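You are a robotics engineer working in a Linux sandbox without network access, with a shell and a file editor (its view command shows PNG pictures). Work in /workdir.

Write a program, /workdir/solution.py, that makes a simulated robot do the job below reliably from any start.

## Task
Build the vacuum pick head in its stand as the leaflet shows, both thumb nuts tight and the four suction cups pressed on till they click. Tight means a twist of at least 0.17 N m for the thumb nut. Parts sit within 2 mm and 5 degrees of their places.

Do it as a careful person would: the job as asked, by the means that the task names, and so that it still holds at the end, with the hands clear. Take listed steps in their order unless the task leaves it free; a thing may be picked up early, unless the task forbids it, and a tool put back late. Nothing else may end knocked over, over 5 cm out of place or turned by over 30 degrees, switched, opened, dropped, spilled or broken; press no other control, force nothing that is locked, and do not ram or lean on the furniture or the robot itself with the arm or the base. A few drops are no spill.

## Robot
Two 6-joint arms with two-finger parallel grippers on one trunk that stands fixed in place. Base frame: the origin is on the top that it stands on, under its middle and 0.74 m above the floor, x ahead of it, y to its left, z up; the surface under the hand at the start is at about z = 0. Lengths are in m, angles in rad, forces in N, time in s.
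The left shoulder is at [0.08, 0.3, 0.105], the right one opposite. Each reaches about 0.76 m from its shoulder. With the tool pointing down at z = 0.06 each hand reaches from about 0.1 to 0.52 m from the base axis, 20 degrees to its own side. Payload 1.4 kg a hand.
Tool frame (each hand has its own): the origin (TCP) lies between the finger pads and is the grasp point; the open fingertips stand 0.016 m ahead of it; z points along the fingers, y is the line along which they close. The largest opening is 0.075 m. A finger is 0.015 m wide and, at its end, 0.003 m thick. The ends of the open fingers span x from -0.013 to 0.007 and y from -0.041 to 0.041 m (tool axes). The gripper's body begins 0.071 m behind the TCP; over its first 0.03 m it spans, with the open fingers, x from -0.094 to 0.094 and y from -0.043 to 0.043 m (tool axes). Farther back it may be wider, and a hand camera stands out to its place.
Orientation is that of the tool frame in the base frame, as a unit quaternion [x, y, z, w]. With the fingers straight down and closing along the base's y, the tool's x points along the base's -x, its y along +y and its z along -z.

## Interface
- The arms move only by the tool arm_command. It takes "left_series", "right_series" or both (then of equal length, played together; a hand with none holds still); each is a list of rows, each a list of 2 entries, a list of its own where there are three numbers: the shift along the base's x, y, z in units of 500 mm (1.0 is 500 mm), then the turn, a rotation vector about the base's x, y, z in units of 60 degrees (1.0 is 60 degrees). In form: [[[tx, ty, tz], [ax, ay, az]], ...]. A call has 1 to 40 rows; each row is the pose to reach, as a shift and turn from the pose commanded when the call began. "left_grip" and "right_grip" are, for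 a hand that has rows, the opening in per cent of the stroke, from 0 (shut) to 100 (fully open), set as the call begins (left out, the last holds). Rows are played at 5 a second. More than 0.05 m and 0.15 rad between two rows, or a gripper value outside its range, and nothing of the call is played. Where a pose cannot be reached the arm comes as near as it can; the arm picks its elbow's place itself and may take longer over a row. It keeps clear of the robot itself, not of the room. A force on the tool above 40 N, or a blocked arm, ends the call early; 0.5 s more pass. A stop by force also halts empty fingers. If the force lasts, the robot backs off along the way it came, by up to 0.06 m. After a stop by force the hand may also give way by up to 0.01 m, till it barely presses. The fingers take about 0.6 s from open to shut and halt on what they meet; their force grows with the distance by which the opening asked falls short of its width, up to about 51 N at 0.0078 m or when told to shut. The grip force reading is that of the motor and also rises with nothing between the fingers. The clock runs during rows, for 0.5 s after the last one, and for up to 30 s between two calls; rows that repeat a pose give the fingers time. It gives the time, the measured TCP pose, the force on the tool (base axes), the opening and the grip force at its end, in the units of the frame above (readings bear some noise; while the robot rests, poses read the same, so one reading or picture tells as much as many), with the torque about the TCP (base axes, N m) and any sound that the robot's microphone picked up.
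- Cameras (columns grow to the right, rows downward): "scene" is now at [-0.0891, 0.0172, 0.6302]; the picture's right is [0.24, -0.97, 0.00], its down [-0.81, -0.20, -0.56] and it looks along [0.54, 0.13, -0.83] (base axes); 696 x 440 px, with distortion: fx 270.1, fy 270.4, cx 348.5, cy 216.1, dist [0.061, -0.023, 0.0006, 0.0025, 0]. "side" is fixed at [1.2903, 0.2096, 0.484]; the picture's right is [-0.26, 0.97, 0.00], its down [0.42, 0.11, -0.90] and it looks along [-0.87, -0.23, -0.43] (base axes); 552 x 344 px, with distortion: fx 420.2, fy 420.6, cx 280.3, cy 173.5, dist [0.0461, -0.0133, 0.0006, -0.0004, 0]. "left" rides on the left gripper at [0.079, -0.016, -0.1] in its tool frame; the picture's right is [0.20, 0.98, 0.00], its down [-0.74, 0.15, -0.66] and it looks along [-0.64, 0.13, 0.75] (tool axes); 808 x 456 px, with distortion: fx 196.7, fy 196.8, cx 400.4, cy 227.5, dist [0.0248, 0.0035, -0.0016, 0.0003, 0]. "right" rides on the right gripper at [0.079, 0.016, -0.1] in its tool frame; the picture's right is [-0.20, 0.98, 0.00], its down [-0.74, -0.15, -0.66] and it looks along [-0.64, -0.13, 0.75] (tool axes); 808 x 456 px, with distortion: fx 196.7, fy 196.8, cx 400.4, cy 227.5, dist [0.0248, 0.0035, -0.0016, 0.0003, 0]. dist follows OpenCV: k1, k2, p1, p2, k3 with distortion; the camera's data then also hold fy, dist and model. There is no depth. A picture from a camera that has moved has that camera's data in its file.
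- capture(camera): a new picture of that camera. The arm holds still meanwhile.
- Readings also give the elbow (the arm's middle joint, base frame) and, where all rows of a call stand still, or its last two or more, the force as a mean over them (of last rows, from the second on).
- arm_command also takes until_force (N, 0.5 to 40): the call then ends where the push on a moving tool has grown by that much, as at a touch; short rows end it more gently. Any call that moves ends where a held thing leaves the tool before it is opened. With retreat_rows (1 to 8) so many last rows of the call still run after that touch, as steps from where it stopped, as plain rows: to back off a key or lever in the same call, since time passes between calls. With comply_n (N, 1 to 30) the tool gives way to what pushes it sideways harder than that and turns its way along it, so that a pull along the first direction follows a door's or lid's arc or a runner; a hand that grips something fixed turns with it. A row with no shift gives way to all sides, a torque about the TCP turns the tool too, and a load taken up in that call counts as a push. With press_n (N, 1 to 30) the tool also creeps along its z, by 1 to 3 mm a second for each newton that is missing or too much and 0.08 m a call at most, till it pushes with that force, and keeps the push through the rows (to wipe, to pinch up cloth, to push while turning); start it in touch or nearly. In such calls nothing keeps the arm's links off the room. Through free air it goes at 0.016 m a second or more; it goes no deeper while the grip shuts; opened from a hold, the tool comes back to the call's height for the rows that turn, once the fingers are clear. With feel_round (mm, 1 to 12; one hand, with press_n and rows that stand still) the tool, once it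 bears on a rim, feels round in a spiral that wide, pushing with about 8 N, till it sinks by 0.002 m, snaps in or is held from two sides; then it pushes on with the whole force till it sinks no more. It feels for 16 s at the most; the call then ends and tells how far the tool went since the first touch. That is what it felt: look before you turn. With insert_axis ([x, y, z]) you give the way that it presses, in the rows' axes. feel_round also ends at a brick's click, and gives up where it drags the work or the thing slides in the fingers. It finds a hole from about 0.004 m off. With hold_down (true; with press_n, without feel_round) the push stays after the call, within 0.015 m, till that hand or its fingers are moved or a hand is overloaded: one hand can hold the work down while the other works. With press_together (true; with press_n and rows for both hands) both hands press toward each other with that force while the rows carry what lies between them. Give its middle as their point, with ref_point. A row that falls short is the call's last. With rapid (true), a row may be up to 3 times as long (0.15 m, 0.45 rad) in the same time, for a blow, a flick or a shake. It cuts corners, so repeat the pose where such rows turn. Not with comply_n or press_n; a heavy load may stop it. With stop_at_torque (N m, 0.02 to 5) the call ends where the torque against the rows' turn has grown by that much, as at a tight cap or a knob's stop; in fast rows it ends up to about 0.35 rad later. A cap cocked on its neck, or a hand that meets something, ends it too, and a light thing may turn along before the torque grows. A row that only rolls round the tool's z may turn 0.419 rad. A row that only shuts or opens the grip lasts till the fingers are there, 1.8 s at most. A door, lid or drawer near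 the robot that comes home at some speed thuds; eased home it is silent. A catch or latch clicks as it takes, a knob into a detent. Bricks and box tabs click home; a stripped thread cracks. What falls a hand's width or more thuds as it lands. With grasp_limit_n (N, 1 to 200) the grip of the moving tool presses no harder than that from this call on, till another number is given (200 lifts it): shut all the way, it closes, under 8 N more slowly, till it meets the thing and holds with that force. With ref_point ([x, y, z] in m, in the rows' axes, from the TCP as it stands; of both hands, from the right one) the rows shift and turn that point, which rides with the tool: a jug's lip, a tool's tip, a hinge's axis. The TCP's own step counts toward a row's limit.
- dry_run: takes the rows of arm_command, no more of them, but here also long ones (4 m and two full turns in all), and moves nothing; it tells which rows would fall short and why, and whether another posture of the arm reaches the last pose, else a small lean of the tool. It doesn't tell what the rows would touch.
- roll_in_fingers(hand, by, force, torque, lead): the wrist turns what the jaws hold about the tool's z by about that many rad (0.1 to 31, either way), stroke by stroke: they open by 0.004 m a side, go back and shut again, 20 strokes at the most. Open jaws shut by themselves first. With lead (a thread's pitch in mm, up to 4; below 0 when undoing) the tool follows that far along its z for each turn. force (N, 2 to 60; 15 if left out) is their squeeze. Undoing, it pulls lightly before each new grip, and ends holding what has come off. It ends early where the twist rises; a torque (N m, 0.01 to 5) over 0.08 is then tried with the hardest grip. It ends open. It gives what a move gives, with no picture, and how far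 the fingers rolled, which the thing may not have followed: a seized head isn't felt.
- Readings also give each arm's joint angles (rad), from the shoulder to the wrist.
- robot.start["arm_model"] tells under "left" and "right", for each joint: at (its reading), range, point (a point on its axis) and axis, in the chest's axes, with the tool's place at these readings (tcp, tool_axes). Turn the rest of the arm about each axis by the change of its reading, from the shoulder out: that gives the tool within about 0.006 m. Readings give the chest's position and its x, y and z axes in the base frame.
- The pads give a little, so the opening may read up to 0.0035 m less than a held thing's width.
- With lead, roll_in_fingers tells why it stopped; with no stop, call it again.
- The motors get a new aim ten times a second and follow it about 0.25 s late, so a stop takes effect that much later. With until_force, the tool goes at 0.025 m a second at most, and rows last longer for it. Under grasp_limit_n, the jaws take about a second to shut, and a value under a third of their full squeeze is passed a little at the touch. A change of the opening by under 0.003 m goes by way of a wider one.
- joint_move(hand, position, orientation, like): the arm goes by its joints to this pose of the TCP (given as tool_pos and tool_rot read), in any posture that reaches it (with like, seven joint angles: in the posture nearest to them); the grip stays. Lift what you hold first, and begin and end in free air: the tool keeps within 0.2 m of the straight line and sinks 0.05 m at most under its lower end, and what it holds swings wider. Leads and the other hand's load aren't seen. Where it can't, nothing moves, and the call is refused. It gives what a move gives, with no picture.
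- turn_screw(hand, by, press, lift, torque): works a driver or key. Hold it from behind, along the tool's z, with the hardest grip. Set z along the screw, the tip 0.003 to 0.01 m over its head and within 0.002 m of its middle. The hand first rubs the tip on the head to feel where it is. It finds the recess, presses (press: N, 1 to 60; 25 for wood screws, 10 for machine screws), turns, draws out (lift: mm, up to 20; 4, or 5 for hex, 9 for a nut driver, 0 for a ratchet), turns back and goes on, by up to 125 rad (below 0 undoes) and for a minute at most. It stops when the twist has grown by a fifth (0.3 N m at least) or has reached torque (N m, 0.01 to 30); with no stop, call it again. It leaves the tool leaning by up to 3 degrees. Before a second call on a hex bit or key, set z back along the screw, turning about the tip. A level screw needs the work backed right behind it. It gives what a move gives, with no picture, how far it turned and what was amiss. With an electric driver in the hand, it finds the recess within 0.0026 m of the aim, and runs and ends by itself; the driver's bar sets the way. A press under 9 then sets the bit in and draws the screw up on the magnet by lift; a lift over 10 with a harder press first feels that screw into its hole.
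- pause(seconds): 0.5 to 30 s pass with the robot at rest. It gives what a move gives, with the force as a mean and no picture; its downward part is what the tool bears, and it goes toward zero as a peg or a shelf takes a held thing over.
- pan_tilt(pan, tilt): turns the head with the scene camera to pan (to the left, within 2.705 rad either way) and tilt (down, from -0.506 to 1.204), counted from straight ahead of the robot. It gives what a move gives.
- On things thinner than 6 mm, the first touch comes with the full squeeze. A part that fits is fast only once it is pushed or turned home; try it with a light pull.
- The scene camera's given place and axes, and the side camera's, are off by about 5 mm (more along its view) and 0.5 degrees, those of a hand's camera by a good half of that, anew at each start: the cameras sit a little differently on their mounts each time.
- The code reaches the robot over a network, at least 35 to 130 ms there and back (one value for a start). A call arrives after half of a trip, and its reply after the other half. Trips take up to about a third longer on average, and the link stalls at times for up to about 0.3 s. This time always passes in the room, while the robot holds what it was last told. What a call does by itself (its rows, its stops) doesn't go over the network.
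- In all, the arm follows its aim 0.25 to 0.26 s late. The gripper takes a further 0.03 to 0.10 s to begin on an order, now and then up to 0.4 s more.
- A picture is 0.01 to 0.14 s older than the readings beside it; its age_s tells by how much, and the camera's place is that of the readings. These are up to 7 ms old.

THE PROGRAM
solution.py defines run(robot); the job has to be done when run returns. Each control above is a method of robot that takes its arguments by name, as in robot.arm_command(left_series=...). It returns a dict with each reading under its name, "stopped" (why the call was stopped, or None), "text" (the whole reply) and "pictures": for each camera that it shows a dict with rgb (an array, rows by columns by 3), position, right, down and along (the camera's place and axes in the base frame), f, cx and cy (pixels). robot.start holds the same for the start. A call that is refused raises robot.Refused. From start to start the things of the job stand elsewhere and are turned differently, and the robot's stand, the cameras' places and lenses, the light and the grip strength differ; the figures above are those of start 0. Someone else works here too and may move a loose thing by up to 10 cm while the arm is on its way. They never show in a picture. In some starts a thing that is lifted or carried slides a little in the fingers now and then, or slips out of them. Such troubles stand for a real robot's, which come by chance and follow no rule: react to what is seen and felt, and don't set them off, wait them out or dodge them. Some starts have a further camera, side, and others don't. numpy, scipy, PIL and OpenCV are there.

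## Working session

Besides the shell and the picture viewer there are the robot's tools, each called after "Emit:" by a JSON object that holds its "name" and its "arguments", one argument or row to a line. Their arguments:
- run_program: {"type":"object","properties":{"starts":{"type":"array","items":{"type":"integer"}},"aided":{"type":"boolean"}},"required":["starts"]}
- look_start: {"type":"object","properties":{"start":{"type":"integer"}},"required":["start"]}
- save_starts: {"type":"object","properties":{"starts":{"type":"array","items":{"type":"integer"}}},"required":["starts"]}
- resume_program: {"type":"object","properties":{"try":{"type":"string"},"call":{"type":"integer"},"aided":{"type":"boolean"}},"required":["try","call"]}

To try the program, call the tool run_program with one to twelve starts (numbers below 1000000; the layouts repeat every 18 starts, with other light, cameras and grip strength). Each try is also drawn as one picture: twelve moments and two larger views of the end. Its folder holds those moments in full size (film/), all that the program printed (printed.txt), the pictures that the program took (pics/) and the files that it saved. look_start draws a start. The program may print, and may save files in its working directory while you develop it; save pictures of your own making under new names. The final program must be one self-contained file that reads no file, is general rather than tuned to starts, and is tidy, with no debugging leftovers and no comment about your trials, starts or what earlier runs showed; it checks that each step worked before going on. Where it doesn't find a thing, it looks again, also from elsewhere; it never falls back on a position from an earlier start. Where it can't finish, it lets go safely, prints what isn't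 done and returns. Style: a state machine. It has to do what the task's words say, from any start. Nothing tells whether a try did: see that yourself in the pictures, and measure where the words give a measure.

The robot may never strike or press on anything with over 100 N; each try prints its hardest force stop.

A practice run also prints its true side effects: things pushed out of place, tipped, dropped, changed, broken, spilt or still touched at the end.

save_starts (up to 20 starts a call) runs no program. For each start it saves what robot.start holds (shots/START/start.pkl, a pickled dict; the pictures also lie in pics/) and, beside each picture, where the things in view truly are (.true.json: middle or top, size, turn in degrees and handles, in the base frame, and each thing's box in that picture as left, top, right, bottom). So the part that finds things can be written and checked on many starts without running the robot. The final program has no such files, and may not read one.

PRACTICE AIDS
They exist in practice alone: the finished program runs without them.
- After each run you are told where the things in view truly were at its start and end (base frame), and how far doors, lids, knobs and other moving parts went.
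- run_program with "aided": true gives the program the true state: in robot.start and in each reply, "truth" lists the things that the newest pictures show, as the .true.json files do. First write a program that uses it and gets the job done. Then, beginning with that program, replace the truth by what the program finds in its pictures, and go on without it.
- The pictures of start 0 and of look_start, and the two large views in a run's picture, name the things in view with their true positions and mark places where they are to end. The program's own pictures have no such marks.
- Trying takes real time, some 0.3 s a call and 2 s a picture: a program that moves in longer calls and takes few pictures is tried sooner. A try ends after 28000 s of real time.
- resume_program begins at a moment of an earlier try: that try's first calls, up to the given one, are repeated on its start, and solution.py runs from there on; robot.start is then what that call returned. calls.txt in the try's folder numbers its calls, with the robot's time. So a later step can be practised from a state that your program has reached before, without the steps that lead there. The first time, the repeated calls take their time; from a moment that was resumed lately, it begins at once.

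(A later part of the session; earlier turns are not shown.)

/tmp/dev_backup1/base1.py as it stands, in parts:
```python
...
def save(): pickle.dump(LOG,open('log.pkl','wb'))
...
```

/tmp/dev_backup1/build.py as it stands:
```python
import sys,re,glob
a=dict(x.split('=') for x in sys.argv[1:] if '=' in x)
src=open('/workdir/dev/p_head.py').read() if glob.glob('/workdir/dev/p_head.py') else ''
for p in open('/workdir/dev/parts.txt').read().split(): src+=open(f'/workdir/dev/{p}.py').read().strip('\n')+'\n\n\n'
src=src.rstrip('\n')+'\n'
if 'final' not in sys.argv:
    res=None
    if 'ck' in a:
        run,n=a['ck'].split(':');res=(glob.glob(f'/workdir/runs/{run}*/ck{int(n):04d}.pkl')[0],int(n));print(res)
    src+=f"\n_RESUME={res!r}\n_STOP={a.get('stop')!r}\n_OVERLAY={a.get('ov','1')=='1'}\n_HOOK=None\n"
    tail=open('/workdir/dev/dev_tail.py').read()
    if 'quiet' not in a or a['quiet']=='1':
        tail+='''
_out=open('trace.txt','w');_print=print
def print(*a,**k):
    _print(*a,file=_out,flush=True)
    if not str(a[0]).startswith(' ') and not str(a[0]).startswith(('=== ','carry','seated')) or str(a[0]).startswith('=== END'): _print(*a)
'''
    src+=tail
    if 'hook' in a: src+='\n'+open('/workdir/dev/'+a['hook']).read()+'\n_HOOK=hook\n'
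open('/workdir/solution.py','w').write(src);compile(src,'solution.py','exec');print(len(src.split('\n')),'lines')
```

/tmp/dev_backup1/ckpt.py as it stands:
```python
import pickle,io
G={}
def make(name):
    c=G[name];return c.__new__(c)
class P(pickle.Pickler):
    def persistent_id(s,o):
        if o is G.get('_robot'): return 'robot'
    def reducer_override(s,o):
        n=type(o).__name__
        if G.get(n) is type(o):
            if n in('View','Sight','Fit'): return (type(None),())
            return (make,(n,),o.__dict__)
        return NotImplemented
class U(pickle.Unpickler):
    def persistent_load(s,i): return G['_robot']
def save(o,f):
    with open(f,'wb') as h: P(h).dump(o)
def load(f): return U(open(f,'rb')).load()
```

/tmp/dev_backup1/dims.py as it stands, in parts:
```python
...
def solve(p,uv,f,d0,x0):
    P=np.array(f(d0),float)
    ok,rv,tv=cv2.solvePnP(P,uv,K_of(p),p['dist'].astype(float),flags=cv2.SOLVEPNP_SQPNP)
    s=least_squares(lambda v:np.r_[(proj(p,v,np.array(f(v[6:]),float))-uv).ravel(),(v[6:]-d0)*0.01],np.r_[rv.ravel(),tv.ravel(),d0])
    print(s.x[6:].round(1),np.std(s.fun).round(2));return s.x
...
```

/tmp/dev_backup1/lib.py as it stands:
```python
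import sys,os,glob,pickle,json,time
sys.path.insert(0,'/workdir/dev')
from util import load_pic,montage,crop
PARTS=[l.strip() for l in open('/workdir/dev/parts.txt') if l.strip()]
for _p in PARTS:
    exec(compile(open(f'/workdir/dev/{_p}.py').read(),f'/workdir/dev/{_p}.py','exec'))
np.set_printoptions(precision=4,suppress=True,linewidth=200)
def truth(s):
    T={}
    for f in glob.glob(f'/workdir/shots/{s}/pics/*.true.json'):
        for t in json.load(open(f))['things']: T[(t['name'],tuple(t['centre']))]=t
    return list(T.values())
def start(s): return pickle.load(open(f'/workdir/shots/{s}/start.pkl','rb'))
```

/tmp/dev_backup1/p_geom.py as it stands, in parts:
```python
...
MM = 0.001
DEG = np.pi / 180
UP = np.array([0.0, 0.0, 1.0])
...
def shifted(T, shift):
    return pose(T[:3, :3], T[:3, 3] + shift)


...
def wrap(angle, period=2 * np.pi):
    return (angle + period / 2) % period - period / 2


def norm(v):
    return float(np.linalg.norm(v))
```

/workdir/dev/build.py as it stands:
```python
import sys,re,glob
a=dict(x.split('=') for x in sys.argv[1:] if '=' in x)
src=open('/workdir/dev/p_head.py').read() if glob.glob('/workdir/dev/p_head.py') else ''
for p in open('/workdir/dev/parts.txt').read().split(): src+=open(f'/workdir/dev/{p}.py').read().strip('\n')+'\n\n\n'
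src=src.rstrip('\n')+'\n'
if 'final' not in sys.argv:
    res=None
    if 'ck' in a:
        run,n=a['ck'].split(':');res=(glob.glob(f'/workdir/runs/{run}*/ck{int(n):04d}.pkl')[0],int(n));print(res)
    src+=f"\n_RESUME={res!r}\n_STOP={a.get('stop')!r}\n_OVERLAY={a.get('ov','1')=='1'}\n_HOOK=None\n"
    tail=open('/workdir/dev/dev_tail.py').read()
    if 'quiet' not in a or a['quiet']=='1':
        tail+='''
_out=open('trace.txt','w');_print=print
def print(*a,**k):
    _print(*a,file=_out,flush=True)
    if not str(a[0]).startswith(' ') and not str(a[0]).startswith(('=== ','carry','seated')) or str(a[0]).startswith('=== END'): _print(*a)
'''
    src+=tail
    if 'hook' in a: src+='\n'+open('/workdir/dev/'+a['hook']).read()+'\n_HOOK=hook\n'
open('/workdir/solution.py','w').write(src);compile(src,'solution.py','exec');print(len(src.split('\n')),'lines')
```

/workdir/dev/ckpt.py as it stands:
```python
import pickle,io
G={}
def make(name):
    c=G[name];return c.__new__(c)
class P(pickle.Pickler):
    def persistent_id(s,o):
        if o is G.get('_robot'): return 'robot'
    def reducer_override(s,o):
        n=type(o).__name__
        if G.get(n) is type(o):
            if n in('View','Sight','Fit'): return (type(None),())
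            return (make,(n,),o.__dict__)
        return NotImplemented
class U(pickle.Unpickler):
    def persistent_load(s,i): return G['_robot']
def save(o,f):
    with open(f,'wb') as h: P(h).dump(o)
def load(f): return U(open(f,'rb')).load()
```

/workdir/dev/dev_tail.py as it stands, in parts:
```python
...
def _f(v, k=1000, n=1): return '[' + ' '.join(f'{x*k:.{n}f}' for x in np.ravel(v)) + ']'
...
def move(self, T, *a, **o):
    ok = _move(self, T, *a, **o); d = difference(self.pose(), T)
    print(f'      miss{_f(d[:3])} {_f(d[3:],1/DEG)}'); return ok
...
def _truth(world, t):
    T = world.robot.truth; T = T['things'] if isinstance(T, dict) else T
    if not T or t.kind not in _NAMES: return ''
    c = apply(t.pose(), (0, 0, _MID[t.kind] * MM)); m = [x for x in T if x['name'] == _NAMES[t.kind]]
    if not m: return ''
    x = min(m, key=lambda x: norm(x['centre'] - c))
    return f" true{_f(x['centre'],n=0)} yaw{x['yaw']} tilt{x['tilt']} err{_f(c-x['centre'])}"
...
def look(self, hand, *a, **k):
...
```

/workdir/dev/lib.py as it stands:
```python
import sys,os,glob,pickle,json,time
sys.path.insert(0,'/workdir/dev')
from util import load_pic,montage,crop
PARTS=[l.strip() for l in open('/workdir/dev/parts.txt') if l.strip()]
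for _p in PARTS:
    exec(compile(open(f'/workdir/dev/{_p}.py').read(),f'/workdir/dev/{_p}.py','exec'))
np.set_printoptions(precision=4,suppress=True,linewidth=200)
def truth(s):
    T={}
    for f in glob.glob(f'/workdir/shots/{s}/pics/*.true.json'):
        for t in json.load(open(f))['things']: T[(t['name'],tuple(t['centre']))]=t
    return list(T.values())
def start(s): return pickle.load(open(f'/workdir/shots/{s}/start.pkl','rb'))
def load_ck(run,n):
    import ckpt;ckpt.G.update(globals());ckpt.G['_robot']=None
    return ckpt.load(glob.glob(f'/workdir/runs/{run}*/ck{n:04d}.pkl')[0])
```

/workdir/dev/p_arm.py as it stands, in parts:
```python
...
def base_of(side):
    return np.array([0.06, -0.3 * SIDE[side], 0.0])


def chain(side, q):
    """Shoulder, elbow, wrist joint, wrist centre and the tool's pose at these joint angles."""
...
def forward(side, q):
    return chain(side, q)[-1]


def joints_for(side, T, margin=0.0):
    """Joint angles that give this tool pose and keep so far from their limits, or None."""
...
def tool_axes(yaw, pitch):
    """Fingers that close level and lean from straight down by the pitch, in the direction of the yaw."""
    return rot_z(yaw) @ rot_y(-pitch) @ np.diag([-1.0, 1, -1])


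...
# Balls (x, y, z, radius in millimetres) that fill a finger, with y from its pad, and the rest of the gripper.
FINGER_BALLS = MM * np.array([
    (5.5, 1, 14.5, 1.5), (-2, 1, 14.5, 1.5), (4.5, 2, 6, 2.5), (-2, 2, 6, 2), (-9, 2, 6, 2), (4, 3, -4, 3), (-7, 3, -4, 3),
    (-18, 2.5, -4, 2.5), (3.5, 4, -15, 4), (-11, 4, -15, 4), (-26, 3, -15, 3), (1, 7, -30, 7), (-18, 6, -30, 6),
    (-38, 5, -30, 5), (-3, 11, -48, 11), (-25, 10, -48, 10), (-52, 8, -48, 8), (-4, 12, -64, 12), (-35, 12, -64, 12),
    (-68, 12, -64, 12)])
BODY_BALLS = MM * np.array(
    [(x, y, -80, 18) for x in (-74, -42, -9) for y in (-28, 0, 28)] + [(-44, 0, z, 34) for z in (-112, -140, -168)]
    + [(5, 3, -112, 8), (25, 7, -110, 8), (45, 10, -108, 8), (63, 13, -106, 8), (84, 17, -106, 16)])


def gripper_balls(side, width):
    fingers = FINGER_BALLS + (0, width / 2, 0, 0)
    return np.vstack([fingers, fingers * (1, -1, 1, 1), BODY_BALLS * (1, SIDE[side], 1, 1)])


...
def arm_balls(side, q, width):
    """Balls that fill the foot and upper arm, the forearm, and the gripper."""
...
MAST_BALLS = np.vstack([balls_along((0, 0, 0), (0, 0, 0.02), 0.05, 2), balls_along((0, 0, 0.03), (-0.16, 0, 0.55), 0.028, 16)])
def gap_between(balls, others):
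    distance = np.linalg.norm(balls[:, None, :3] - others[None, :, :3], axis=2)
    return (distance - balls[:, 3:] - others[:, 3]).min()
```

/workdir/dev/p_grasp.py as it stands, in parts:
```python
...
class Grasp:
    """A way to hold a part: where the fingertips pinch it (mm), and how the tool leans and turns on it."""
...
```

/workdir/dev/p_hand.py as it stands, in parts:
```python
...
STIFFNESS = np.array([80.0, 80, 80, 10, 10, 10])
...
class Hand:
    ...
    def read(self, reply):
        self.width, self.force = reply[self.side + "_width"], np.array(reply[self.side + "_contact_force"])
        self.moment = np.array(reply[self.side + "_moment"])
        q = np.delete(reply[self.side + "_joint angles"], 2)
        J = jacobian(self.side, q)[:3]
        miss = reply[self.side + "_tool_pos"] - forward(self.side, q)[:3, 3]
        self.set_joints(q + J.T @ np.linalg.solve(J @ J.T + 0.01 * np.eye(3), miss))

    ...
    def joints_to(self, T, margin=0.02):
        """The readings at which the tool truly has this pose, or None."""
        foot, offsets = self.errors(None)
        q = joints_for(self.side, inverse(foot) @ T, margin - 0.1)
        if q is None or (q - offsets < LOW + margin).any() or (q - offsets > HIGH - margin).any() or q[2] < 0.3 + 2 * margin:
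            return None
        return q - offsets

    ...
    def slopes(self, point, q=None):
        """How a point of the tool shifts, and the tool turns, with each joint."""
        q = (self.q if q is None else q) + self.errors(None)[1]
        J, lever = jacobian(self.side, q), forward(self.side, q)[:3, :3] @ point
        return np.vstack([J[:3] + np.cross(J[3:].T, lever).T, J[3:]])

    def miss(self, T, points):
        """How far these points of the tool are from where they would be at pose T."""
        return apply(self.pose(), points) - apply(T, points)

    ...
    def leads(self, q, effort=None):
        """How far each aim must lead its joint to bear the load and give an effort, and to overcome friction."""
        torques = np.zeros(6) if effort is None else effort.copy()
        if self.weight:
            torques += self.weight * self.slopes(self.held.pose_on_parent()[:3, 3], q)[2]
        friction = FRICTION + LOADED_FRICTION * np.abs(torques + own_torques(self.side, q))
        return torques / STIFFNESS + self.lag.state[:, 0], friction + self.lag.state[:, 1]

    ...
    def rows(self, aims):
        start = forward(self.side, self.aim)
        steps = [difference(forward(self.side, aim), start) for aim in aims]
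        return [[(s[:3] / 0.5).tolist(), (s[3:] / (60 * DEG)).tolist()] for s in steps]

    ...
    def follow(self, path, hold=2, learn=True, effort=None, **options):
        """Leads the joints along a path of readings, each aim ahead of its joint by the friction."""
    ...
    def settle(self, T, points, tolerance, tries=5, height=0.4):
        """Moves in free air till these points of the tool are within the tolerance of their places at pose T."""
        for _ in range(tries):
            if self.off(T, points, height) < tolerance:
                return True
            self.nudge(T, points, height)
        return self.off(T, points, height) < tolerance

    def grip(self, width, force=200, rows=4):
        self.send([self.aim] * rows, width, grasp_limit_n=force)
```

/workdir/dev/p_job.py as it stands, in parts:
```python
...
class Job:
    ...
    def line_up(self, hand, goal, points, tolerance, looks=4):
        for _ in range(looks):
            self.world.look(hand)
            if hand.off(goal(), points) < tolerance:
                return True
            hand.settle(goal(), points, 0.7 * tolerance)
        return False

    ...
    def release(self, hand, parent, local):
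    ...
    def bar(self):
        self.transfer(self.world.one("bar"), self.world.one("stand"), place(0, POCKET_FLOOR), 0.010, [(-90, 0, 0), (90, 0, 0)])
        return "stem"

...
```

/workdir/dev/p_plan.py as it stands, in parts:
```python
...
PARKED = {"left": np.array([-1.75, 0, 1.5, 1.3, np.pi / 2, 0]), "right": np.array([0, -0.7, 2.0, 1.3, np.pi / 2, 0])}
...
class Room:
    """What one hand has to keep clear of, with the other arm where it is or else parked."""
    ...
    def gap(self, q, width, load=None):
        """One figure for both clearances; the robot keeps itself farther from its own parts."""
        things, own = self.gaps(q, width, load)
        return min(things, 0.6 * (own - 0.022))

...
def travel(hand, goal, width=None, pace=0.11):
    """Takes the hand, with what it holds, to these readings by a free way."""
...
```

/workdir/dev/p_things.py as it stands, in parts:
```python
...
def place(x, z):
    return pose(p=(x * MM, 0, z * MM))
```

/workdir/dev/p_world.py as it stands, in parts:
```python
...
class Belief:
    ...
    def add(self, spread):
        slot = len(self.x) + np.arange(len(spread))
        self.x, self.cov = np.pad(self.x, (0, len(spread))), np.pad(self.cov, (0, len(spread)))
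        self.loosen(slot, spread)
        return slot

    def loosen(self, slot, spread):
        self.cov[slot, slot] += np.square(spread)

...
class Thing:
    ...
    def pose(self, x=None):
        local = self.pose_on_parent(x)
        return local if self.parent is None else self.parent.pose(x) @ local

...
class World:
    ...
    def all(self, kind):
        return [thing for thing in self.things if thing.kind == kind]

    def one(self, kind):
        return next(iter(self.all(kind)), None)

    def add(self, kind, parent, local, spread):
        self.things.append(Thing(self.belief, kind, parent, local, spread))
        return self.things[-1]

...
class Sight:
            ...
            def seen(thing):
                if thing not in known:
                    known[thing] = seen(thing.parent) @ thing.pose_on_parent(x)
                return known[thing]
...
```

View /workdir/pics/a.png

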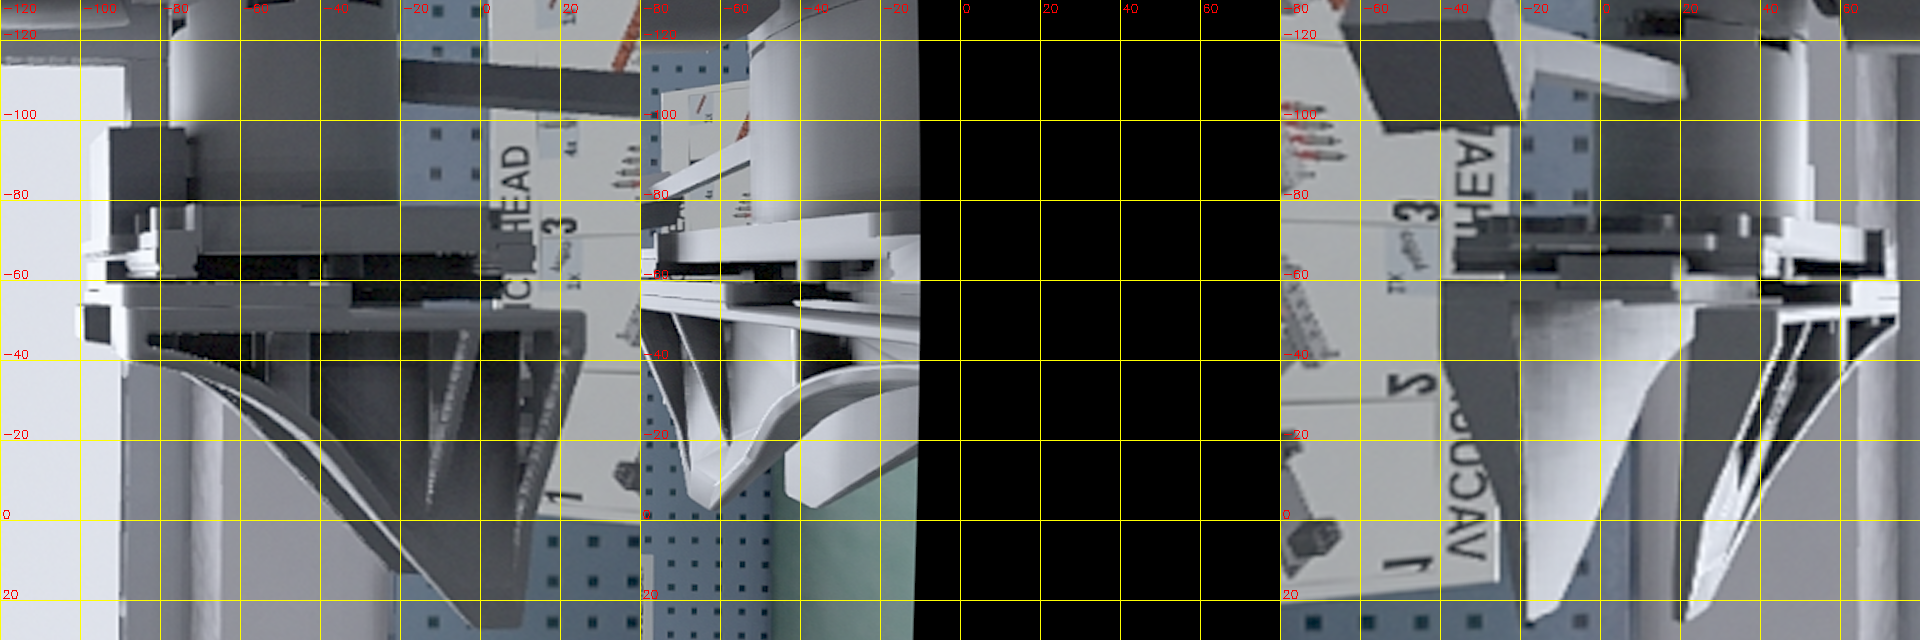

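```bash
cd /workdir/dev; python3 - <<'E'
import re
s=open('p_arm.py').read()
old=s[s.index('FINGER_BALLS = MM'):s.index('def gripper_balls')]
new='''FINGER_BALLS = MM * np.array([
    (5.5, 1, 14.5, 1.5), (-2, 1, 14.5, 1.5), (4.5, 2, 6, 2.5), (-2, 2, 6, 2), (-9, 2, 6, 2), (4, 3, -4, 3), (-7, 3, -4, 3),
    (-18, 3, -4, 3), (3.5, 4, -15, 4.5), (-11, 4, -15, 4.5), (-26, 4, -15, 4.5), (1, 7, -28, 8), (-17, 7, -28, 8),
    (-35, 5, -27, 7), (-46, 6, -40, 8), (-3, 11, -46, 13), (-26, 10, -46, 13), (-62, 8, -54, 11), (-84, 8, -59, 12)])
BODY_BALLS = MM * np.array(
    [(x, y, -76, 19) for x in (-80, -56, -31, -6) for y in (-30, 0, 30)] + [(-46, 0, z, 36) for z in (-112, -140, -168)]
    + [(-84, 0, -98, 17), (5, 3, -112, 9), (25, 7, -110, 9), (45, 10, -108, 9), (63, 13, -106, 9), (84, 17, -106, 19)])


'''
open('p_arm.py','w').write(s.replace(old,new))
E
cat > h_nut.py <<'E'
def plan_turning(world, nut, seat):
    best = (-9,)
    for hand in world.hands.values():
        room = Room(hand, but=[nut], parked=True); out = seat[:3, 3] - base_of(hand.side)
        headings = np.arctan2(out[1], out[0]) + np.arange(-130, 131, 5) * DEG
        for pitch in np.arange(0, 61, 5) * DEG:
            g = Grasp((0, 0, 7), 24, pitch); run = []
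            for heading in headings:
                qs = [hand.joints_to(shifted(g.tool(seat, heading), z * UP), 0.06) for z in (0, 0.012)]
                ok = all(q is not None and q[2] > 0.75 for q in qs) and room.gap(qs[0], 0.038) > 0.0015
                run = run + [heading] if ok else []
                if run:
                    score = min(run[-1] - run[0], 150 * DEG) * np.cos(pitch) ** 2 - 0.3 * pitch - 0.01 * abs(np.mean(run[-31:]) - headings.mean())
                    if score > best[0]: best = score, hand, g, run[-31:][0], run[-1]
    return best[1:]
def torque(h, centre):
    return (h.moment + np.cross(h.pose()[:3, 3] - centre, h.force))[2]
def hook(job, state):
    w = job.world; bar = w.one('bar'); carry, local = state; h = carry.hand; nut = h.held
    rest = local @ place(0, 7.5)
    job.release(h, bar, rest)
    seat = lambda: bar.pose() @ local
    h2, g, lo, hi = plan_turning(w, nut, seat()); print('turning', h2.side, g.pitch / DEG, lo / DEG, hi / DEG)
    if h2 is not h: travel(h, PARKED[h.side]); h = h2
    tool = lambda a, z=0.0: shifted(g.tool(nut.pose(), a), z * UP)
    travel(h, h.joints_to(tool(hi, 0.025)), 0.038); w.look(h); h.move(tool(hi)); job.line_up(h, lambda: tool(hi), [g.tip], 0.0015, 2)
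    n = int((hi - lo) / 0.11) + 1
    for k in range(22):
        _ck.save((job, (h, g, lo, hi, nut, local)), f'ck{w.robot.n:04d}.pkl')
        h.grip(0, 20, 6); w0 = h.width
        ok = h.follow([h.joints_to(tool(a, -0.001 - 0.00125 * (hi - a) / 6.28)) for a in np.linspace(hi, lo, n + 1)[1:]], learn=False, stop_at_torque=0.2)
        tq = torque(h, nut.pose()[:3, 3]); J = h.slopes(g.tip); dq = np.linalg.solve(J, [0, 0, 0, 0, 0, -1])
        own = (STIFFNESS * (h.aim - h.q)) @ dq; fr = (STIFFNESS * h.leads(h.q)[1]) @ np.abs(dq)
        y = h.pose()[:3, 1]; head = np.arctan2(-y[0], y[1]); miss = h.miss(tool(head), [g.tip])
        w.belief.loosen(nut.slot, [0, 0, 0.001, 0, 0, 0]); w.look(h)
        print(f'stroke {k} #{w.robot.n} t{w.robot.t:.0f} ok{ok} w{w0*1e3:.1f} short{wrap(head-lo)/DEG:.1f} tq{tq:.2f} own{own:.2f} fr{fr:.2f} F{_f(h.force,1,0)} miss{_f(miss)} z{(nut.pose()-seat())[2,3]*1e3:.1f}', _truth(w, nut)[:36])
        if not ok: break
        h.grip(0.038, 200, 2)
        h.follow([h.joints_to(tool(a)) for a in np.linspace(lo, hi, n + 1)[1:]])
        h.settle(tool(hi), [g.tip], 0.002, 1, 1)
    return None
E
python3 build.py ck=015_start9:254 hook=h_nut.py
```

```text
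('/workdir/runs/015_start9/ck0254.pkl', 254)
1634 lines
```

Emit:
{"name": "resume_program", "arguments": {
  "try": "015_start9",
  "call": 254,
  "aided": true
}}

```text
start 9: the program ran to its end; ended at 831 s after 107 calls; force stops 0; side effects: head nut0 is still touched; picture: runs/017_start9/film.png
truly, at the start (base frame, m): vacuum bar middle [0.377, 0.284, 0.045], turned -91.0 degrees; keeper plate middle [0.233, 0.31, 0.018], turned -93.0 degrees; cup stem middle [0.298, -0.146, 0.036], turned -81.0 degrees; cup stem middle [0.306, -0.196, 0.036], turned -81.0 degrees; cup stem middle [0.315, -0.245, 0.036], turned -81.0 degrees; cup stem middle [0.323, -0.294, 0.036], turned -81.0 degrees; suction cup middle [0.23, -0.203, 0.021], turned -101.0 degrees; suction cup middle [0.221, -0.252, 0.021], turned -101.0 degrees; suction cup middle [0.211, -0.301, 0.021], turned -101.0 degrees; suction cup middle [0.202, -0.35, 0.021], turned -101.0 degrees; thumb nut middle [0.136, -0.106, 0.008], turned 31.0 degrees; thumb nut middle [0.03, -0.183, 0.008], turned 2.0 degrees; bar rest middle [0.377, 0.284, 0.017], turned -91.0 degrees; stem block middle [0.31, -0.22, 0.01], turned -81.0 degrees; plate rest middle [0.233, 0.31, 0.007], turned -93.0 degrees; peg board middle [0.216, -0.277, 0.008], turned -101.0 degrees
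truly, at the end (base frame, m): vacuum bar middle [0.195, 0.07, 0.056], turned 90.0 degrees; keeper plate middle [0.196, 0.07, 0.079], turned 90.0 degrees; cup stem middle [0.195, 0.022, 0.083], turned -26.0 degrees; cup stem middle [0.195, 0.054, 0.083], turned -24.0 degrees; cup stem middle [0.195, 0.086, 0.083], turned -23.0 degrees; cup stem middle [0.195, 0.117, 0.083], turned -12.0 degrees; suction cup middle [0.23, -0.203, 0.021], turned -101.0 degrees; suction cup middle [0.221, -0.252, 0.021], turned -101.0 degrees; suction cup middle [0.211, -0.301, 0.021], turned -101.0 degrees; suction cup middle [0.202, -0.35, 0.021], turned -101.0 degrees; thumb nut middle [0.195, -0.018, 0.085], turned 108.0 degrees; thumb nut middle [0.03, -0.183, 0.008], turned 2.0 degrees; peg board middle [0.216, -0.277, 0.008], turned -101.0 degrees; stem block middle [0.31, -0.22, 0.01], turned -81.0 degrees; plate rest middle [0.233, 0.31, 0.007], turned -93.0 degrees; leaflet middle [0.546, -0.041, 0.133], turned -88.0 degrees
 true[195 -18 94] yaw-104.0 tilt0 er
stroke 1 #276 t507 okTrue w22.9 short0.4 tq0.13 own0.46 fr0.56 F[3 -7 3] miss[1.3 0.1 -1.0] z6.0  true[195 -18 93] yaw109.0 tilt0 err
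stroke 2 #281 t528 okTrue w22.8 short0.8 tq0.11 own0.66 fr0.56 F[4 -6 1] miss[1.4 0.3 -1.7] z5.4  true[195 -18 93] yaw-38.0 tilt0 err
stroke 3 #286 t548 okTrue w22.6 short0.7 tq0.08 own0.69 fr0.55 F[2 -6 2] miss[1.0 -0.1 -1.9] z4.9  true[195 -18 92] yaw174.0 tilt0 err
stroke 4 #291 t566 okTrue w22.7 short0.6 tq0.08 own0.54 fr0.54 F[3 -6 2] miss[1.0 0.0 -1.2] z4.4  true[195 -18 92] yaw25.0 tilt0 err[
stroke 5 #296 t585 okTrue w22.3 short0.7 tq0.09 own0.50 fr0.54 F[3 -7 3] miss[0.0 -0.5 -0.9] z4.2  true[195 -18 91] yaw-125.0 tilt0 er
stroke 6 #301 t603 okTrue w23.0 short0.6 tq0.07 own0.60 fr0.55 F[4 -6 2] miss[1.3 0.5 -1.8] z3.5  true[195 -18 91] yaw86.0 tilt0 err[
stroke 7 #306 t622 okTrue w22.7 short0.5 tq0.08 own0.51 fr0.56 F[3 -6 2] miss[1.0 0.4 -1.5] z2.9  true[195 -18 90] yaw-64.0 tilt0 err
stroke 8 #311 t640 okTrue w22.5 short0.8 tq0.08 own0.56 fr0.55 F[2 -6 1] miss[1.4 0.7 -2.2] z2.4  true[195 -18 90] yaw147.0 tilt0 err
stroke 9 #316 t659 okTrue w22.5 short0.5 tq0.11 own0.44 fr0.55 F[3 -5 1] miss[0.9 0.2 -1.5] z2.0  true[195 -18 89] yaw-4.0 tilt1 err[
stroke 10 #321 t677 okTrue w22.8 short0.7 tq0.11 own0.63 fr0.56 F[3 -6 2] miss[1.5 0.5 -1.9] z1.6  true[195 -18 89] yaw-153.0 tilt0 er
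stroke 11 #326 t696 okTrue w22.5 short0.6 tq0.06 own0.40 fr0.54 F[3 -7 2] miss[0.8 0.2 -1.5] z1.1  true[195 -18 88] yaw56.0 tilt0 err[
stroke 12 #331 t716 okTrue w22.8 short1.0 tq0.08 own0.64 fr0.55 F[4 -6 2] miss[1.0 0.6 -1.8] z0.4  true[195 -18 88] yaw-93.0 tilt0 err
stroke 13 #336 t735 okTrue w22.7 short0.7 tq0.10 own0.47 fr0.54 F[3 -6 2] miss[1.5 1.0 -1.5] z-0.2  true[195 -18 87] yaw117.0 tilt0 err
stroke 14 #341 t754 okTrue w22.6 short0.7 tq0.09 own0.67 fr0.54 F[3 -6 2] miss[0.6 0.1 -1.6] z-0.7  true[195 -18 87] yaw-33.0 tilt0 err
stroke 15 #346 t772 okTrue w22.9 short0.8 tq0.11 own0.47 fr0.54 F[3 -5 2] miss[1.2 0.7 -1.3] z-1.2  true[195 -18 86] yaw177.0 tilt0 err
stroke 16 #351 t791 okTrue w22.6 short0.6 tq0.12 own0.53 fr0.55 F[3 -7 1] miss[1.5 0.9 -2.1] z-1.7  true[195 -18 86] yaw27.0 tilt0 err[
stroke 17 #356 t810 okTrue w23.0 short0.7 tq0.11 own0.43 fr0.55 F[3 -6 2] miss[0.9 0.7 -2.0] z-2.1  true[194 -18 85] yaw-123.0 tilt0 er
stroke 18 #361 t830 okFalse w22.7 short19.0 tq-0.05 own0.00 fr0.49 F[1 0 -0] miss[1.3 0.7 -2.0] z-2.4  true[195 -18 85] yaw108.0 tilt0 err
=== END None #361 t830 real782
```

```bash
cd /workdir/dev; sed -n '326,337p' ../runs/017_start9/calls.txt; tail -4 ../runs/017_start9/calls.txt; ls ../runs/017_start9/*.pkl | tr '\n' ' '; grep -l dry_run *.py ../runs/*/solution.py; grep -A8 '#359\|#360' ../runs/017_start9/trace.txt | cut -c1-250 | head -12; cat h_press.py | head -50
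```

```text
326 696.3 s capture
327 698.8 s arm_command
328 704.8 s arm_command
329 707.5 s arm_command
330 715.5 s arm_command
331 715.7 s capture
332 718.1 s arm_command
333 724.2 s arm_command
334 726.8 s arm_command
335 734.9 s arm_command
336 735.0 s capture
337 737.4 s arm_command
358 818.8 s arm_command
359 821.5 s arm_command
360 830.3 s arm_command
361 830.5 s capture
../runs/017_start9/ck0268.pkl ../runs/017_start9/ck0273.pkl ../runs/017_start9/ck0278.pkl ../runs/017_start9/ck0283.pkl ../runs/017_start9/ck0288.pkl ../runs/017_start9/ck0293.pkl ../runs/017_start9/ck0298.pkl ../runs/017_start9/ck0303.pkl ../runs/017_start9/ck0308.pkl ../runs/017_start9/ck0313.pkl ../runs/017_start9/ck0318.pkl ../runs/017_start9/ck0323.pkl ../runs/017_start9/ck0328.pkl ../runs/017_start9/ck0333.pkl ../runs/017_start9/ck0338.pkl ../runs/017_start9/ck0343.pkl ../runs/017_start9/ck0348.pkl ../runs/017_start9/ck0353.pkl ../runs/017_start9/ck0358.pkl ../runs/017_start9/ck0361.pkl ../runs/017_start9/log.pkl h_cal.py
../runs/003_start9/solution.py
../runs/008_start11/solution.py
../runs/008_start13/solution.py
../runs/008_start14/solution.py
../runs/008_start3/solution.py
  #359 t822 l n6 p[200.2 -17.4 96.4] dq[-1 0 0 -3 0 7] lag[-4 -15 3 -0 8 8] F[1 -5 0] w22.7 {'grasp_limit_n': 20}
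  #360 arm_command !! stopped in row 23 (left hand): the torque grew by the amount asked; the commanded pose is now the measured one ['stopped in row 23 (left hand): the torque grew by the amount asked; the commanded pose is now the measured one']
  #360 t830 l n26 p[198.6 -18.4 95.3] dq[217 46 -65 12 -17 -2082] lag[0 0 0 0 0 0] F[1 0 -0] w22.8 {'stop_at_torque': 0.2}
  #361 LOOK l sup0.78 z3.1 jump[-1.5 0.2 0.7][0.0 -0.1 -0.3] pl0.5/130 st1.0/59 st0.7/59 ba0.8/97 nu0.7/68 cpu1.3
stroke 18 #361 t830 okFalse w22.7 short19.0 tq-0.05 own0.00 fr0.49 F[1 0 -0] miss[1.3 0.7 -2.0] z-2.4  true[195 -18 85] yaw108.0 tilt0 err
=== END None #361 t830 real782
  left foot [2.6 4.4 -1.2 -1.9 -18.7 -0.3] off [18.0 17.6 -11.4 -21.4 11.5 62.3] lag [0 -0 0 -0 -0 1 -0 0 0 0 -0 0]
  right foot [-0.0 2.1 -2.1 -4.0 -16.7 -0.2] off [-18.4 12.3 -12.1 11.5 -8.7 -13.2] lag [4 1 1 -4 -4 3 -2 1 0 2 2 1]
def hook(job, state):
    job.prepare(); job.survey(); w = job.world
    h = w.hands['right']; base = base_of('right')
    for kind, pitch, z in (('block', 10, .09), ('block', 40, .09), ('board', 5, .08), ('board', 30, .08)):
        p = w.one(kind).pose()[:3, 3]; yaw = np.arctan2(*(p - base)[1::-1])
        q = h.joints_to(pose(tool_axes(yaw, pitch * DEG), p + z * UP), .05)
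        if q is None: continue
        travel(h, q); w.look(h); w.look(h)
    def touch(T, tag):
        travel(h, h.joints_to(T), 0.0); 
        for _ in range(40):
            z = h.pose()[2, 3]; h.move(shifted(h.pose(), -.004 * UP), .02, learn=False, effort=-1.5 * h.slopes(np.zeros(3))[2], hold=1)
            if h.pose()[2, 3] > z - .0005 and h.force[2] > 4: break
        P = h.pose(); print('touch', tag, 'tcp', _f(P[:3, 3]), 'pitch', round(np.arccos(-P[2, 2]) / DEG, 1), 'cam', _f(h.camera()[:3, 3]), 'M', h.moment, 'F', h.force)
    for r, pitch in ((.35, 10), (.56, 45)):
        yaw = -25 * DEG
        touch(pose(tool_axes(yaw, pitch * DEG), base + (r * np.cos(yaw), r * np.sin(yaw), .035)), (r, pitch))
        q0 = h.q + h.slack; P0 = h.pose(); down = h.slopes(np.array([.003, 0, .016]))[2]
        print('J', _f(down))
        for F in (5, 10, 15, 20, 25, 30):
            ok = h.follow([q0], hold=4, learn=False, effort=-F * down); d = difference(h.pose(), P0)
            print('press', F, 'lag', _f(h.aim - h.q, n=0), 'F', _f(h.force, 1), 'M', _f(h.moment, 1, 2), 'tau', _f(jacobian('right', h.q).T @ np.r_[h.force, h.moment], 1, 2), 'moved', _f(d[:3]), _f(d[3:], 1 / DEG))
            if not ok: break
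        h.follow([q0], hold=2, learn=False); h.move(shifted(h.pose(), .04 * UP))
    for r, pitch in ((.58, 62), (.6, 80)):
        yaw = -25 * DEG
        touch(pose(tool_axes(yaw, pitch * DEG), base + (r * np.cos(yaw), r * np.sin(yaw), .065 if pitch < 70 else .11)), (r, pitch))
        w.view('scene'); w.view('right')
        h.move(shifted(h.pose(), .05 * UP))
    return None
```

```bash
cd /workdir/dev; grep -n -B12 -A14 dry_run h_cal.py | cut -c1-220; ls ../runs/008_start14; grep -i -m3 "meet\|dry" ../runs/008_start14/printed.txt | cut -c1-500
```

```text
17-                data.append((side, 'slow', np.sign(k * s), q0, h.aim.copy(), h.q.copy()))
18-        if side == 'left':
19-            room = Room(h); m = 0
20-            while m < 60:
21-                near = m % 3 == 2
22-                yaw = rng.uniform(-150, 20) * DEG if not near else rng.uniform(-115, -75) * DEG; r = rng.uniform(0.08, 0.27) if not near else rng.uniform(0.2, 0.36)
23-                T = pose(tool_axes(yaw + rng.uniform(-1.5, 1.5), rng.uniform(-20, 60) * DEG), base_of(side) + (r * np.cos(yaw), r * np.sin(yaw), rng.uniform(0.02, 0.15)))
24-                q = joints_for(side, T, 0.03)
25-                if q is None: continue
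26-                up, fo, gr = arm_balls(side, q, h.width); g1, g2 = gap_between(gr, up), gap_between(np.vstack([fo, gr]), MAST_BALLS)
27-                if not -0.02 < min(g1, g2) < 0.04: continue
28-                d = difference(T, forward(side, h.aim)); m += 1
29:                try: txt = w.robot.r.dry_run(left_series=[[(d[:3] / .5).tolist(), (d[3:] / (60 * DEG)).tolist()]])['text']
30-                except Exception as e: txt = 'EXC ' + str(e)
31-                dry.append((q, g1, g2, txt))
32-            travel(h, SWUNG_OUT)
33-    _pickle.dump((data, dry), open('cal.pkl', 'wb'))
34-    return None
cal.pkl
calls.txt
ck0105.pkl
film
film.png
log.pkl
pics
printed.txt
solution.py
trace.txt
```

```bash
cd /workdir/dev; cat > t_dry.py <<'E'
from lib import *
import collections
D=[]
for f in glob.glob('/workdir/runs/008*/cal.pkl'): D+=pickle.load(open(f,'rb'))[1]
print(len(D));seen=set()
for q,g1,g2,t in D:
    import re
    k=re.sub(r'[-\d.]+','#',t)
    if k not in seen and len(seen)<5: seen.add(k);print(repr(t[:420]))
E
python3 t_dry.py
```

```text
240
'every row is in reach'
"left hand would fall short: row 1 (row 1: the arm would meet the robot's body; short by 0.024 m and 0.052 rad; no clear posture reaches the last pose from here; it does with the tool turned by [-0.279, 0.349, -0.279] rad about the base axes)"
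"left hand would fall short: row 1 (row 1: the arm would meet the robot's body; short by 0.013 m and 0.14 rad; no clear posture reaches the last pose from here)"
"left hand would fall short: row 1 (row 1: the arm would meet the robot's body; short by 0.177 m and 1.309 rad; another posture of the arm reaches the last pose)"
'left hand would fall short: row 1 (row 1: joint 6 at its end (1 is at the shoulder); short by 0.237 m and 1.868 rad; no clear posture reaches the last pose from here; it does with the tool turned by [0.105, -0.227, 0.052] rad about the base axes)'
```

```bash
cd /workdir/dev; cat > h_dry.py <<'E'
def hook(job, state):
    w = job.world; side = 'left'; h = w.hands[side]; rng = np.random.default_rng(0); dry = []
    w.things = []
    travel(h, np.array([0.9, -0.2, 1.3, 1.0, 1.57, 0]), 0.036)
    def gaps(q):
        up, fo, gr = arm_balls(side, q, h.width); return min(gap_between(gr, up), gap_between(np.vstack([fo, gr]), MAST_BALLS))
    t0 = _time.time()
    while len(dry) < 900 and _time.time() - t0 < 420:
        near = len(dry) % 2
        if near: a = rng.uniform(-80, 100) * DEG; p = np.r_[rng.uniform(0.06, 0.2) * np.array([np.cos(a), np.sin(a)]), rng.uniform(0.015, 0.06)]
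        else: a = rng.uniform(-140, 0) * DEG; p = base_of(side) + np.r_[rng.uniform(0.08, 0.22) * np.array([np.cos(a), np.sin(a)]), rng.uniform(0.015, 0.1)]
        out = p - base_of(side); yaw = np.arctan2(out[1], out[0])
        T = pose(tool_axes(yaw + rng.uniform(-2, 2), rng.uniform(-20, 45) * DEG), p); q = joints_for(side, T, 0.05)
        if q is None or not -0.005 < gaps(q) < 0.042: continue
        for _ in range(30):
            d = rng.normal(0, 0.03, 3) + (0.03, 0, 0.03); S = shifted(T, d); qs = joints_for(side, S, 0.05)
            if qs is not None and gaps(qs) > 0.055: break
        else: continue
        path = list(np.linspace(h.aim, qs, 7)[1:])
        if min(gaps(a) for a in path) < 0.05: continue
        try: txt = w.robot.r.dry_run(left_series=h.rows(path + [q]))['text']
        except Exception as e: txt = 'EXC ' + str(e)
        dry.append((q, qs, txt))
    print(len(dry)); _pickle.dump(dry, open('dry.pkl', 'wb'))
    return None
E
python3 build.py ck=011_start9:7 hook=h_dry.py
```

```text
('/workdir/runs/011_start9/ck0007.pkl', 7)
1618 lines
```

Emit:
{"name": "resume_program", "arguments": {
  "try": "011_start9",
  "call": 7
}}

```text
start 9: the program ran to its end; ended at 160 s after 902 calls; force stops 0; side effects: none; picture: runs/018_start9/film.png
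truly, at the start (base frame, m): vacuum bar middle [0.377, 0.284, 0.045], turned -91.0 degrees; keeper plate middle [0.233, 0.31, 0.018], turned -93.0 degrees; cup stem middle [0.298, -0.146, 0.036], turned -81.0 degrees; cup stem middle [0.306, -0.196, 0.036], turned -81.0 degrees; cup stem middle [0.315, -0.245, 0.036], turned -81.0 degrees; cup stem middle [0.323, -0.294, 0.036], turned -81.0 degrees; suction cup middle [0.23, -0.203, 0.021], turned -101.0 degrees; suction cup middle [0.221, -0.252, 0.021], turned -101.0 degrees; suction cup middle [0.211, -0.301, 0.021], turned -101.0 degrees; suction cup middle [0.202, -0.35, 0.021], turned -101.0 degrees; thumb nut middle [0.136, -0.106, 0.008], turned 31.0 degrees; thumb nut middle [0.03, -0.183, 0.008], turned 2.0 degrees; bar rest middle [0.377, 0.284, 0.017], turned -91.0 degrees; stem block middle [0.31, -0.22, 0.01], turned -81.0 degrees; plate rest middle [0.233, 0.31, 0.007], turned -93.0 degrees; peg board middle [0.216, -0.277, 0.008], turned -101.0 degrees
truly, at the end (base frame, m): vacuum bar middle [0.377, 0.284, 0.045], turned -91.0 degrees; keeper plate middle [0.233, 0.31, 0.018], turned -93.0 degrees; cup stem middle [0.298, -0.146, 0.036], turned -81.0 degrees; cup stem middle [0.306, -0.196, 0.036], turned -81.0 degrees; cup stem middle [0.315, -0.245, 0.036], turned -81.0 degrees; cup stem middle [0.323, -0.294, 0.036], turned -81.0 degrees; suction cup middle [0.23, -0.203, 0.021], turned -101.0 degrees; suction cup middle [0.221, -0.252, 0.021], turned -101.0 degrees; suction cup middle [0.211, -0.301, 0.021], turned -101.0 degrees; suction cup middle [0.202, -0.35, 0.021], turned -101.0 degrees; thumb nut middle [0.136, -0.106, 0.008], turned 31.0 degrees; thumb nut middle [0.03,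 -0.183, 0.008], turned 2.0 degrees; peg board middle [0.216, -0.277, 0.008], turned -101.0 degrees; stem block middle [0.31, -0.22, 0.01], turned -81.0 degrees; leaflet middle [0.546, -0.041, 0.133], turned -88.0 degrees
900
=== END None #9 t26 real338
```

```bash
cd /workdir/dev; cat > t_dry.py <<'E'
from lib import *
import re,collections
D=pickle.load(open(sorted(glob.glob('/workdir/runs/*/dry.pkl'))[-1],'rb'))
def pairs(q):
    up,fo,gr=arm_balls('left',q,.036);n=2*len(FINGER_BALLS)
    A={'tip':gr[np.r_[0:11,19:30]],'root':gr[np.r_[11:19,30:38]],'body':gr[n:n+12],'motor':gr[n+12:n+16],'rod':gr[-5:-1],'cam':gr[-1:],'fore':fo}
    B={'foot':up[:3],'upper':up[3:],'mbase':MAST_BALLS[:2],'mast':MAST_BALLS[2:]}
    return {(a,b):gap_between(A[a],B[b]) for a in A for b in B if not(a=='fore' and b in('foot','upper'))}
ok=collections.defaultdict(list);bad=collections.defaultdict(list);other=0;OK=[];BD=[]
for q,qs,t in D:
    if 'every row' in t:
        P=pairs(q);OK.append(q)
        for k,g in P.items(): ok[k].append(g)
        continue
    m=re.search(r"row 7: the arm would meet the robot's body; short by ([\d.]+) m and ([\d.]+)",t)
    if not m or 'row 6' in t or 'row 5' in t: other+=1;continue
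    T,S=forward('left',q),forward('left',qs);d=S[:3,3]-T[:3,3];qb=joints_for('left',shifted(T,d/norm(d)*float(m.group(1))))
    if qb is None: continue
    BD.append((q,qb))
print(len(D),len(OK),len(BD),other)
lim={k:np.sort(v)[0] for k,v in ok.items()}
for q,qb in BD:
    P=pairs(qb);k=min(P,key=P.get);bad[k].append(P[k])
for k in lim:
    if lim[k]<.045 or bad[k]: print(k,'ok min',(np.sort(ok[k])[:4]*1e3).round(),'boundary n',len(bad[k]),(np.percentile(bad[k],[0,25,50,75,95,100])*1e3).round() if bad[k] else '')
pickle.dump((OK,BD),open('/tmp/dry2.pkl','wb'))
E
python3 t_dry.py
```

```text
900 634 256 10
('tip', 'foot') ok min [20. 23. 26. 27.] boundary n 0 
('tip', 'upper') ok min [ 8. 10. 11. 15.] boundary n 0 
('tip', 'mbase') ok min [2. 4. 4. 5.] boundary n 40 [ 7.  9.  9. 11. 13. 27.]
('tip', 'mast') ok min [25. 26. 27. 27.] boundary n 0 
('root', 'foot') ok min [22. 23. 23. 24.] boundary n 0 
('root', 'upper') ok min [4. 7. 8. 8.] boundary n 48 [ 5.  7.  9. 19. 41. 47.]
('root', 'mbase') ok min [ 9. 10. 10. 11.] boundary n 13 [ 9. 11. 14. 23. 29. 32.]
('root', 'mast') ok min [ 4.  9. 10. 10.] boundary n 6 [ 9.  9. 10. 12. 19. 21.]
('body', 'foot') ok min [12. 18. 19. 21.] boundary n 0 
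('body', 'upper') ok min [-1.  1.  4.  4.] boundary n 56 [ 1. 21. 33. 37. 46. 56.]
('body', 'mbase') ok min [13. 16. 17. 17.] boundary n 2 [16. 16. 16. 17. 17. 17.]
('body', 'mast') ok min [ 5.  8. 10. 11.] boundary n 38 [-1.  9. 16. 24. 36. 46.]
('motor', 'foot') ok min [43. 43. 48. 48.] boundary n 0 
('motor', 'upper') ok min [23. 24. 29. 29.] boundary n 0 
('motor', 'mbase') ok min [42. 45. 46. 49.] boundary n 0 
('motor', 'mast') ok min [11. 11. 19. 22.] boundary n 2 [16. 17. 19. 20. 21. 21.]
('rod', 'foot') ok min [24. 28. 29. 31.] boundary n 0 
('rod', 'upper') ok min [11. 14. 15. 16.] boundary n 0 
('rod', 'mbase') ok min [16. 16. 20. 26.] boundary n 0 
('rod', 'mast') ok min [ 3.  6. 10. 11.] boundary n 0 
('cam', 'foot') ok min [12. 13. 15. 16.] boundary n 1 [1. 1. 1. 1. 1. 1.]
('cam', 'upper') ok min [-5. -1.  0.  1.] boundary n 29 [ 1.  5.  7. 28. 57. 57.]
('cam', 'mbase') ok min [-1.  2.  2.  9.] boundary n 3 [ 9. 13. 17. 36. 51. 55.]
('cam', 'mast') ok min [-5. -3. -2.  1.] boundary n 14 [ 1.  5.  9. 13. 26. 47.]
('fore', 'mast') ok min [-2.  7. 12. 16.] boundary n 4 [33. 38. 40. 45. 54. 56.]
```

```bash
cd /workdir/dev; cat > t_dry2.py <<'E'
from lib import *
from scipy.optimize import least_squares
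OK,BD=pickle.load(open('/tmp/dry2.pkl','rb'))
Q=OK+[b[0] for b in BD]+[b[1] for b in BD];y=np.r_[np.ones(len(OK)),-np.ones(len(BD)),np.zeros(len(BD))]
C=[chain('left',q) for q in Q];S,E_,W,Ce=[np.array([c[i] for c in C]) for i in range(4)];T=np.array([c[4] for c in C])
def seg(P,a,b):
    a=np.broadcast_to(a,(len(P),3))[:,None];b=np.broadcast_to(b,(len(P),3))[:,None];d=b-a
    t=np.clip(((P-a)*d).sum(2)/(d*d).sum(2),0,1);return np.linalg.norm(P-a-t[...,None]*d,axis=2)
def model(x,n,full=False):
    B=x[:4*n].reshape(n,4)*MM;r=x[4*n:]*MM
    P=np.einsum('nij,kj->nki',T[:,:3,:3],B[:,:3])+T[:,None,:3,3]
    up=seg(P,S,E_)-B[:,3]-.04; foot=seg(P,base_of('left')+.02*UP,base_of('left')+.09*UP)-B[:,3]-r[0]
    mb=seg(P,np.zeros(3),np.array([0,0,r[1]]))-B[:,3]-r[2]; ma=seg(P,np.array([r[5],0,.03]),np.array([-.16+r[6],0,.55]))-B[:,3]-r[3]
    F=np.stack([E_+(W-E_)*t for t in np.linspace(0,1,6)]+[Ce],1);fm=seg(F,np.array([r[5],0,.03]),np.array([-.16+r[6],0,.55]))-r[3]-r[4]
    A=np.c_[up,foot,mb,ma,fm]
    return A if full else A.min(1)
def res(x,n,x0):
    g=model(x,n)*1e3
    return np.r_[np.where(y>0,np.minimum(g,0),np.where(y<0,np.maximum(g,0),0.3*(g-2))),.02*(x-x0)]
rng=np.random.default_rng(0);best=None
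for trial in range(14):
    B0=np.array([(2,20,8,10),(2,-20,8,10),(-75,30,-70,30),(-75,-30,-70,30),(-10,30,-65,30),(-10,-30,-65,30),(-45,0,-130,45),(84,-17,-106,25),(-44,0,-170,45)],float);n=len(B0)
    x0=np.r_[B0.ravel(),45,20,50,30,50,0,0];x=x0+rng.normal(0,10,len(x0))*(trial>0)
    r=least_squares(res,x,args=(n,x0),loss='soft_l1',f_scale=2,max_nfev=60)
    if best is None or r.cost<best.cost: best=r
x=best.x;print(best.cost);print(x[:4*n].reshape(n,4).round(),x[4*n:].round())
g=model(x,n)*1e3;print('ok',np.percentile(g[y>0],[0,1,5]).round(),'bad',np.percentile(g[y<0],[90,95,99,100]).round(),'bd',np.percentile(g[y==0],[0,5,25,50,75,95,100]).round())
A=model(x,n,True)[y==0];print(np.bincount(A.argmin(1),minlength=4*n+7)[:4*n].reshape(4,n))
E
time python3 t_dry2.py
```

```text
1757.8604569516206
[[  62.   86.  -33.  -32.]
 [ -10.    1.   -4.   20.]
 [ -64.   22. -101.   55.]
 [ -71.  -30.  -94.   42.]
 [   4.   20.  -37.   21.]
 [  -8.  -45.  -83.   29.]
 [ -53.    1. -131.   50.]
 [  77.  -15. -121.   27.]
 [  -9.   90.  -87.   -3.]] [56. -3. 71. 20. 56.  5. 34.]
ok [-22. -12.  -4.] bad [ 4. 13. 18. 25.] bd [-26.  -8.  -1.   4.  10.  23.  46.]
[[ 2  0  2  2  7 39  0 22 32]
 [21  0  0  0  0  0  0  6  1]
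 [ 0 28  1  3  1  0  0  2  0]
 [ 1  0 20 22  0 27  0 11  1]]
real	4m48.970s
user	5m19.750s
sys	0m18.292s
```

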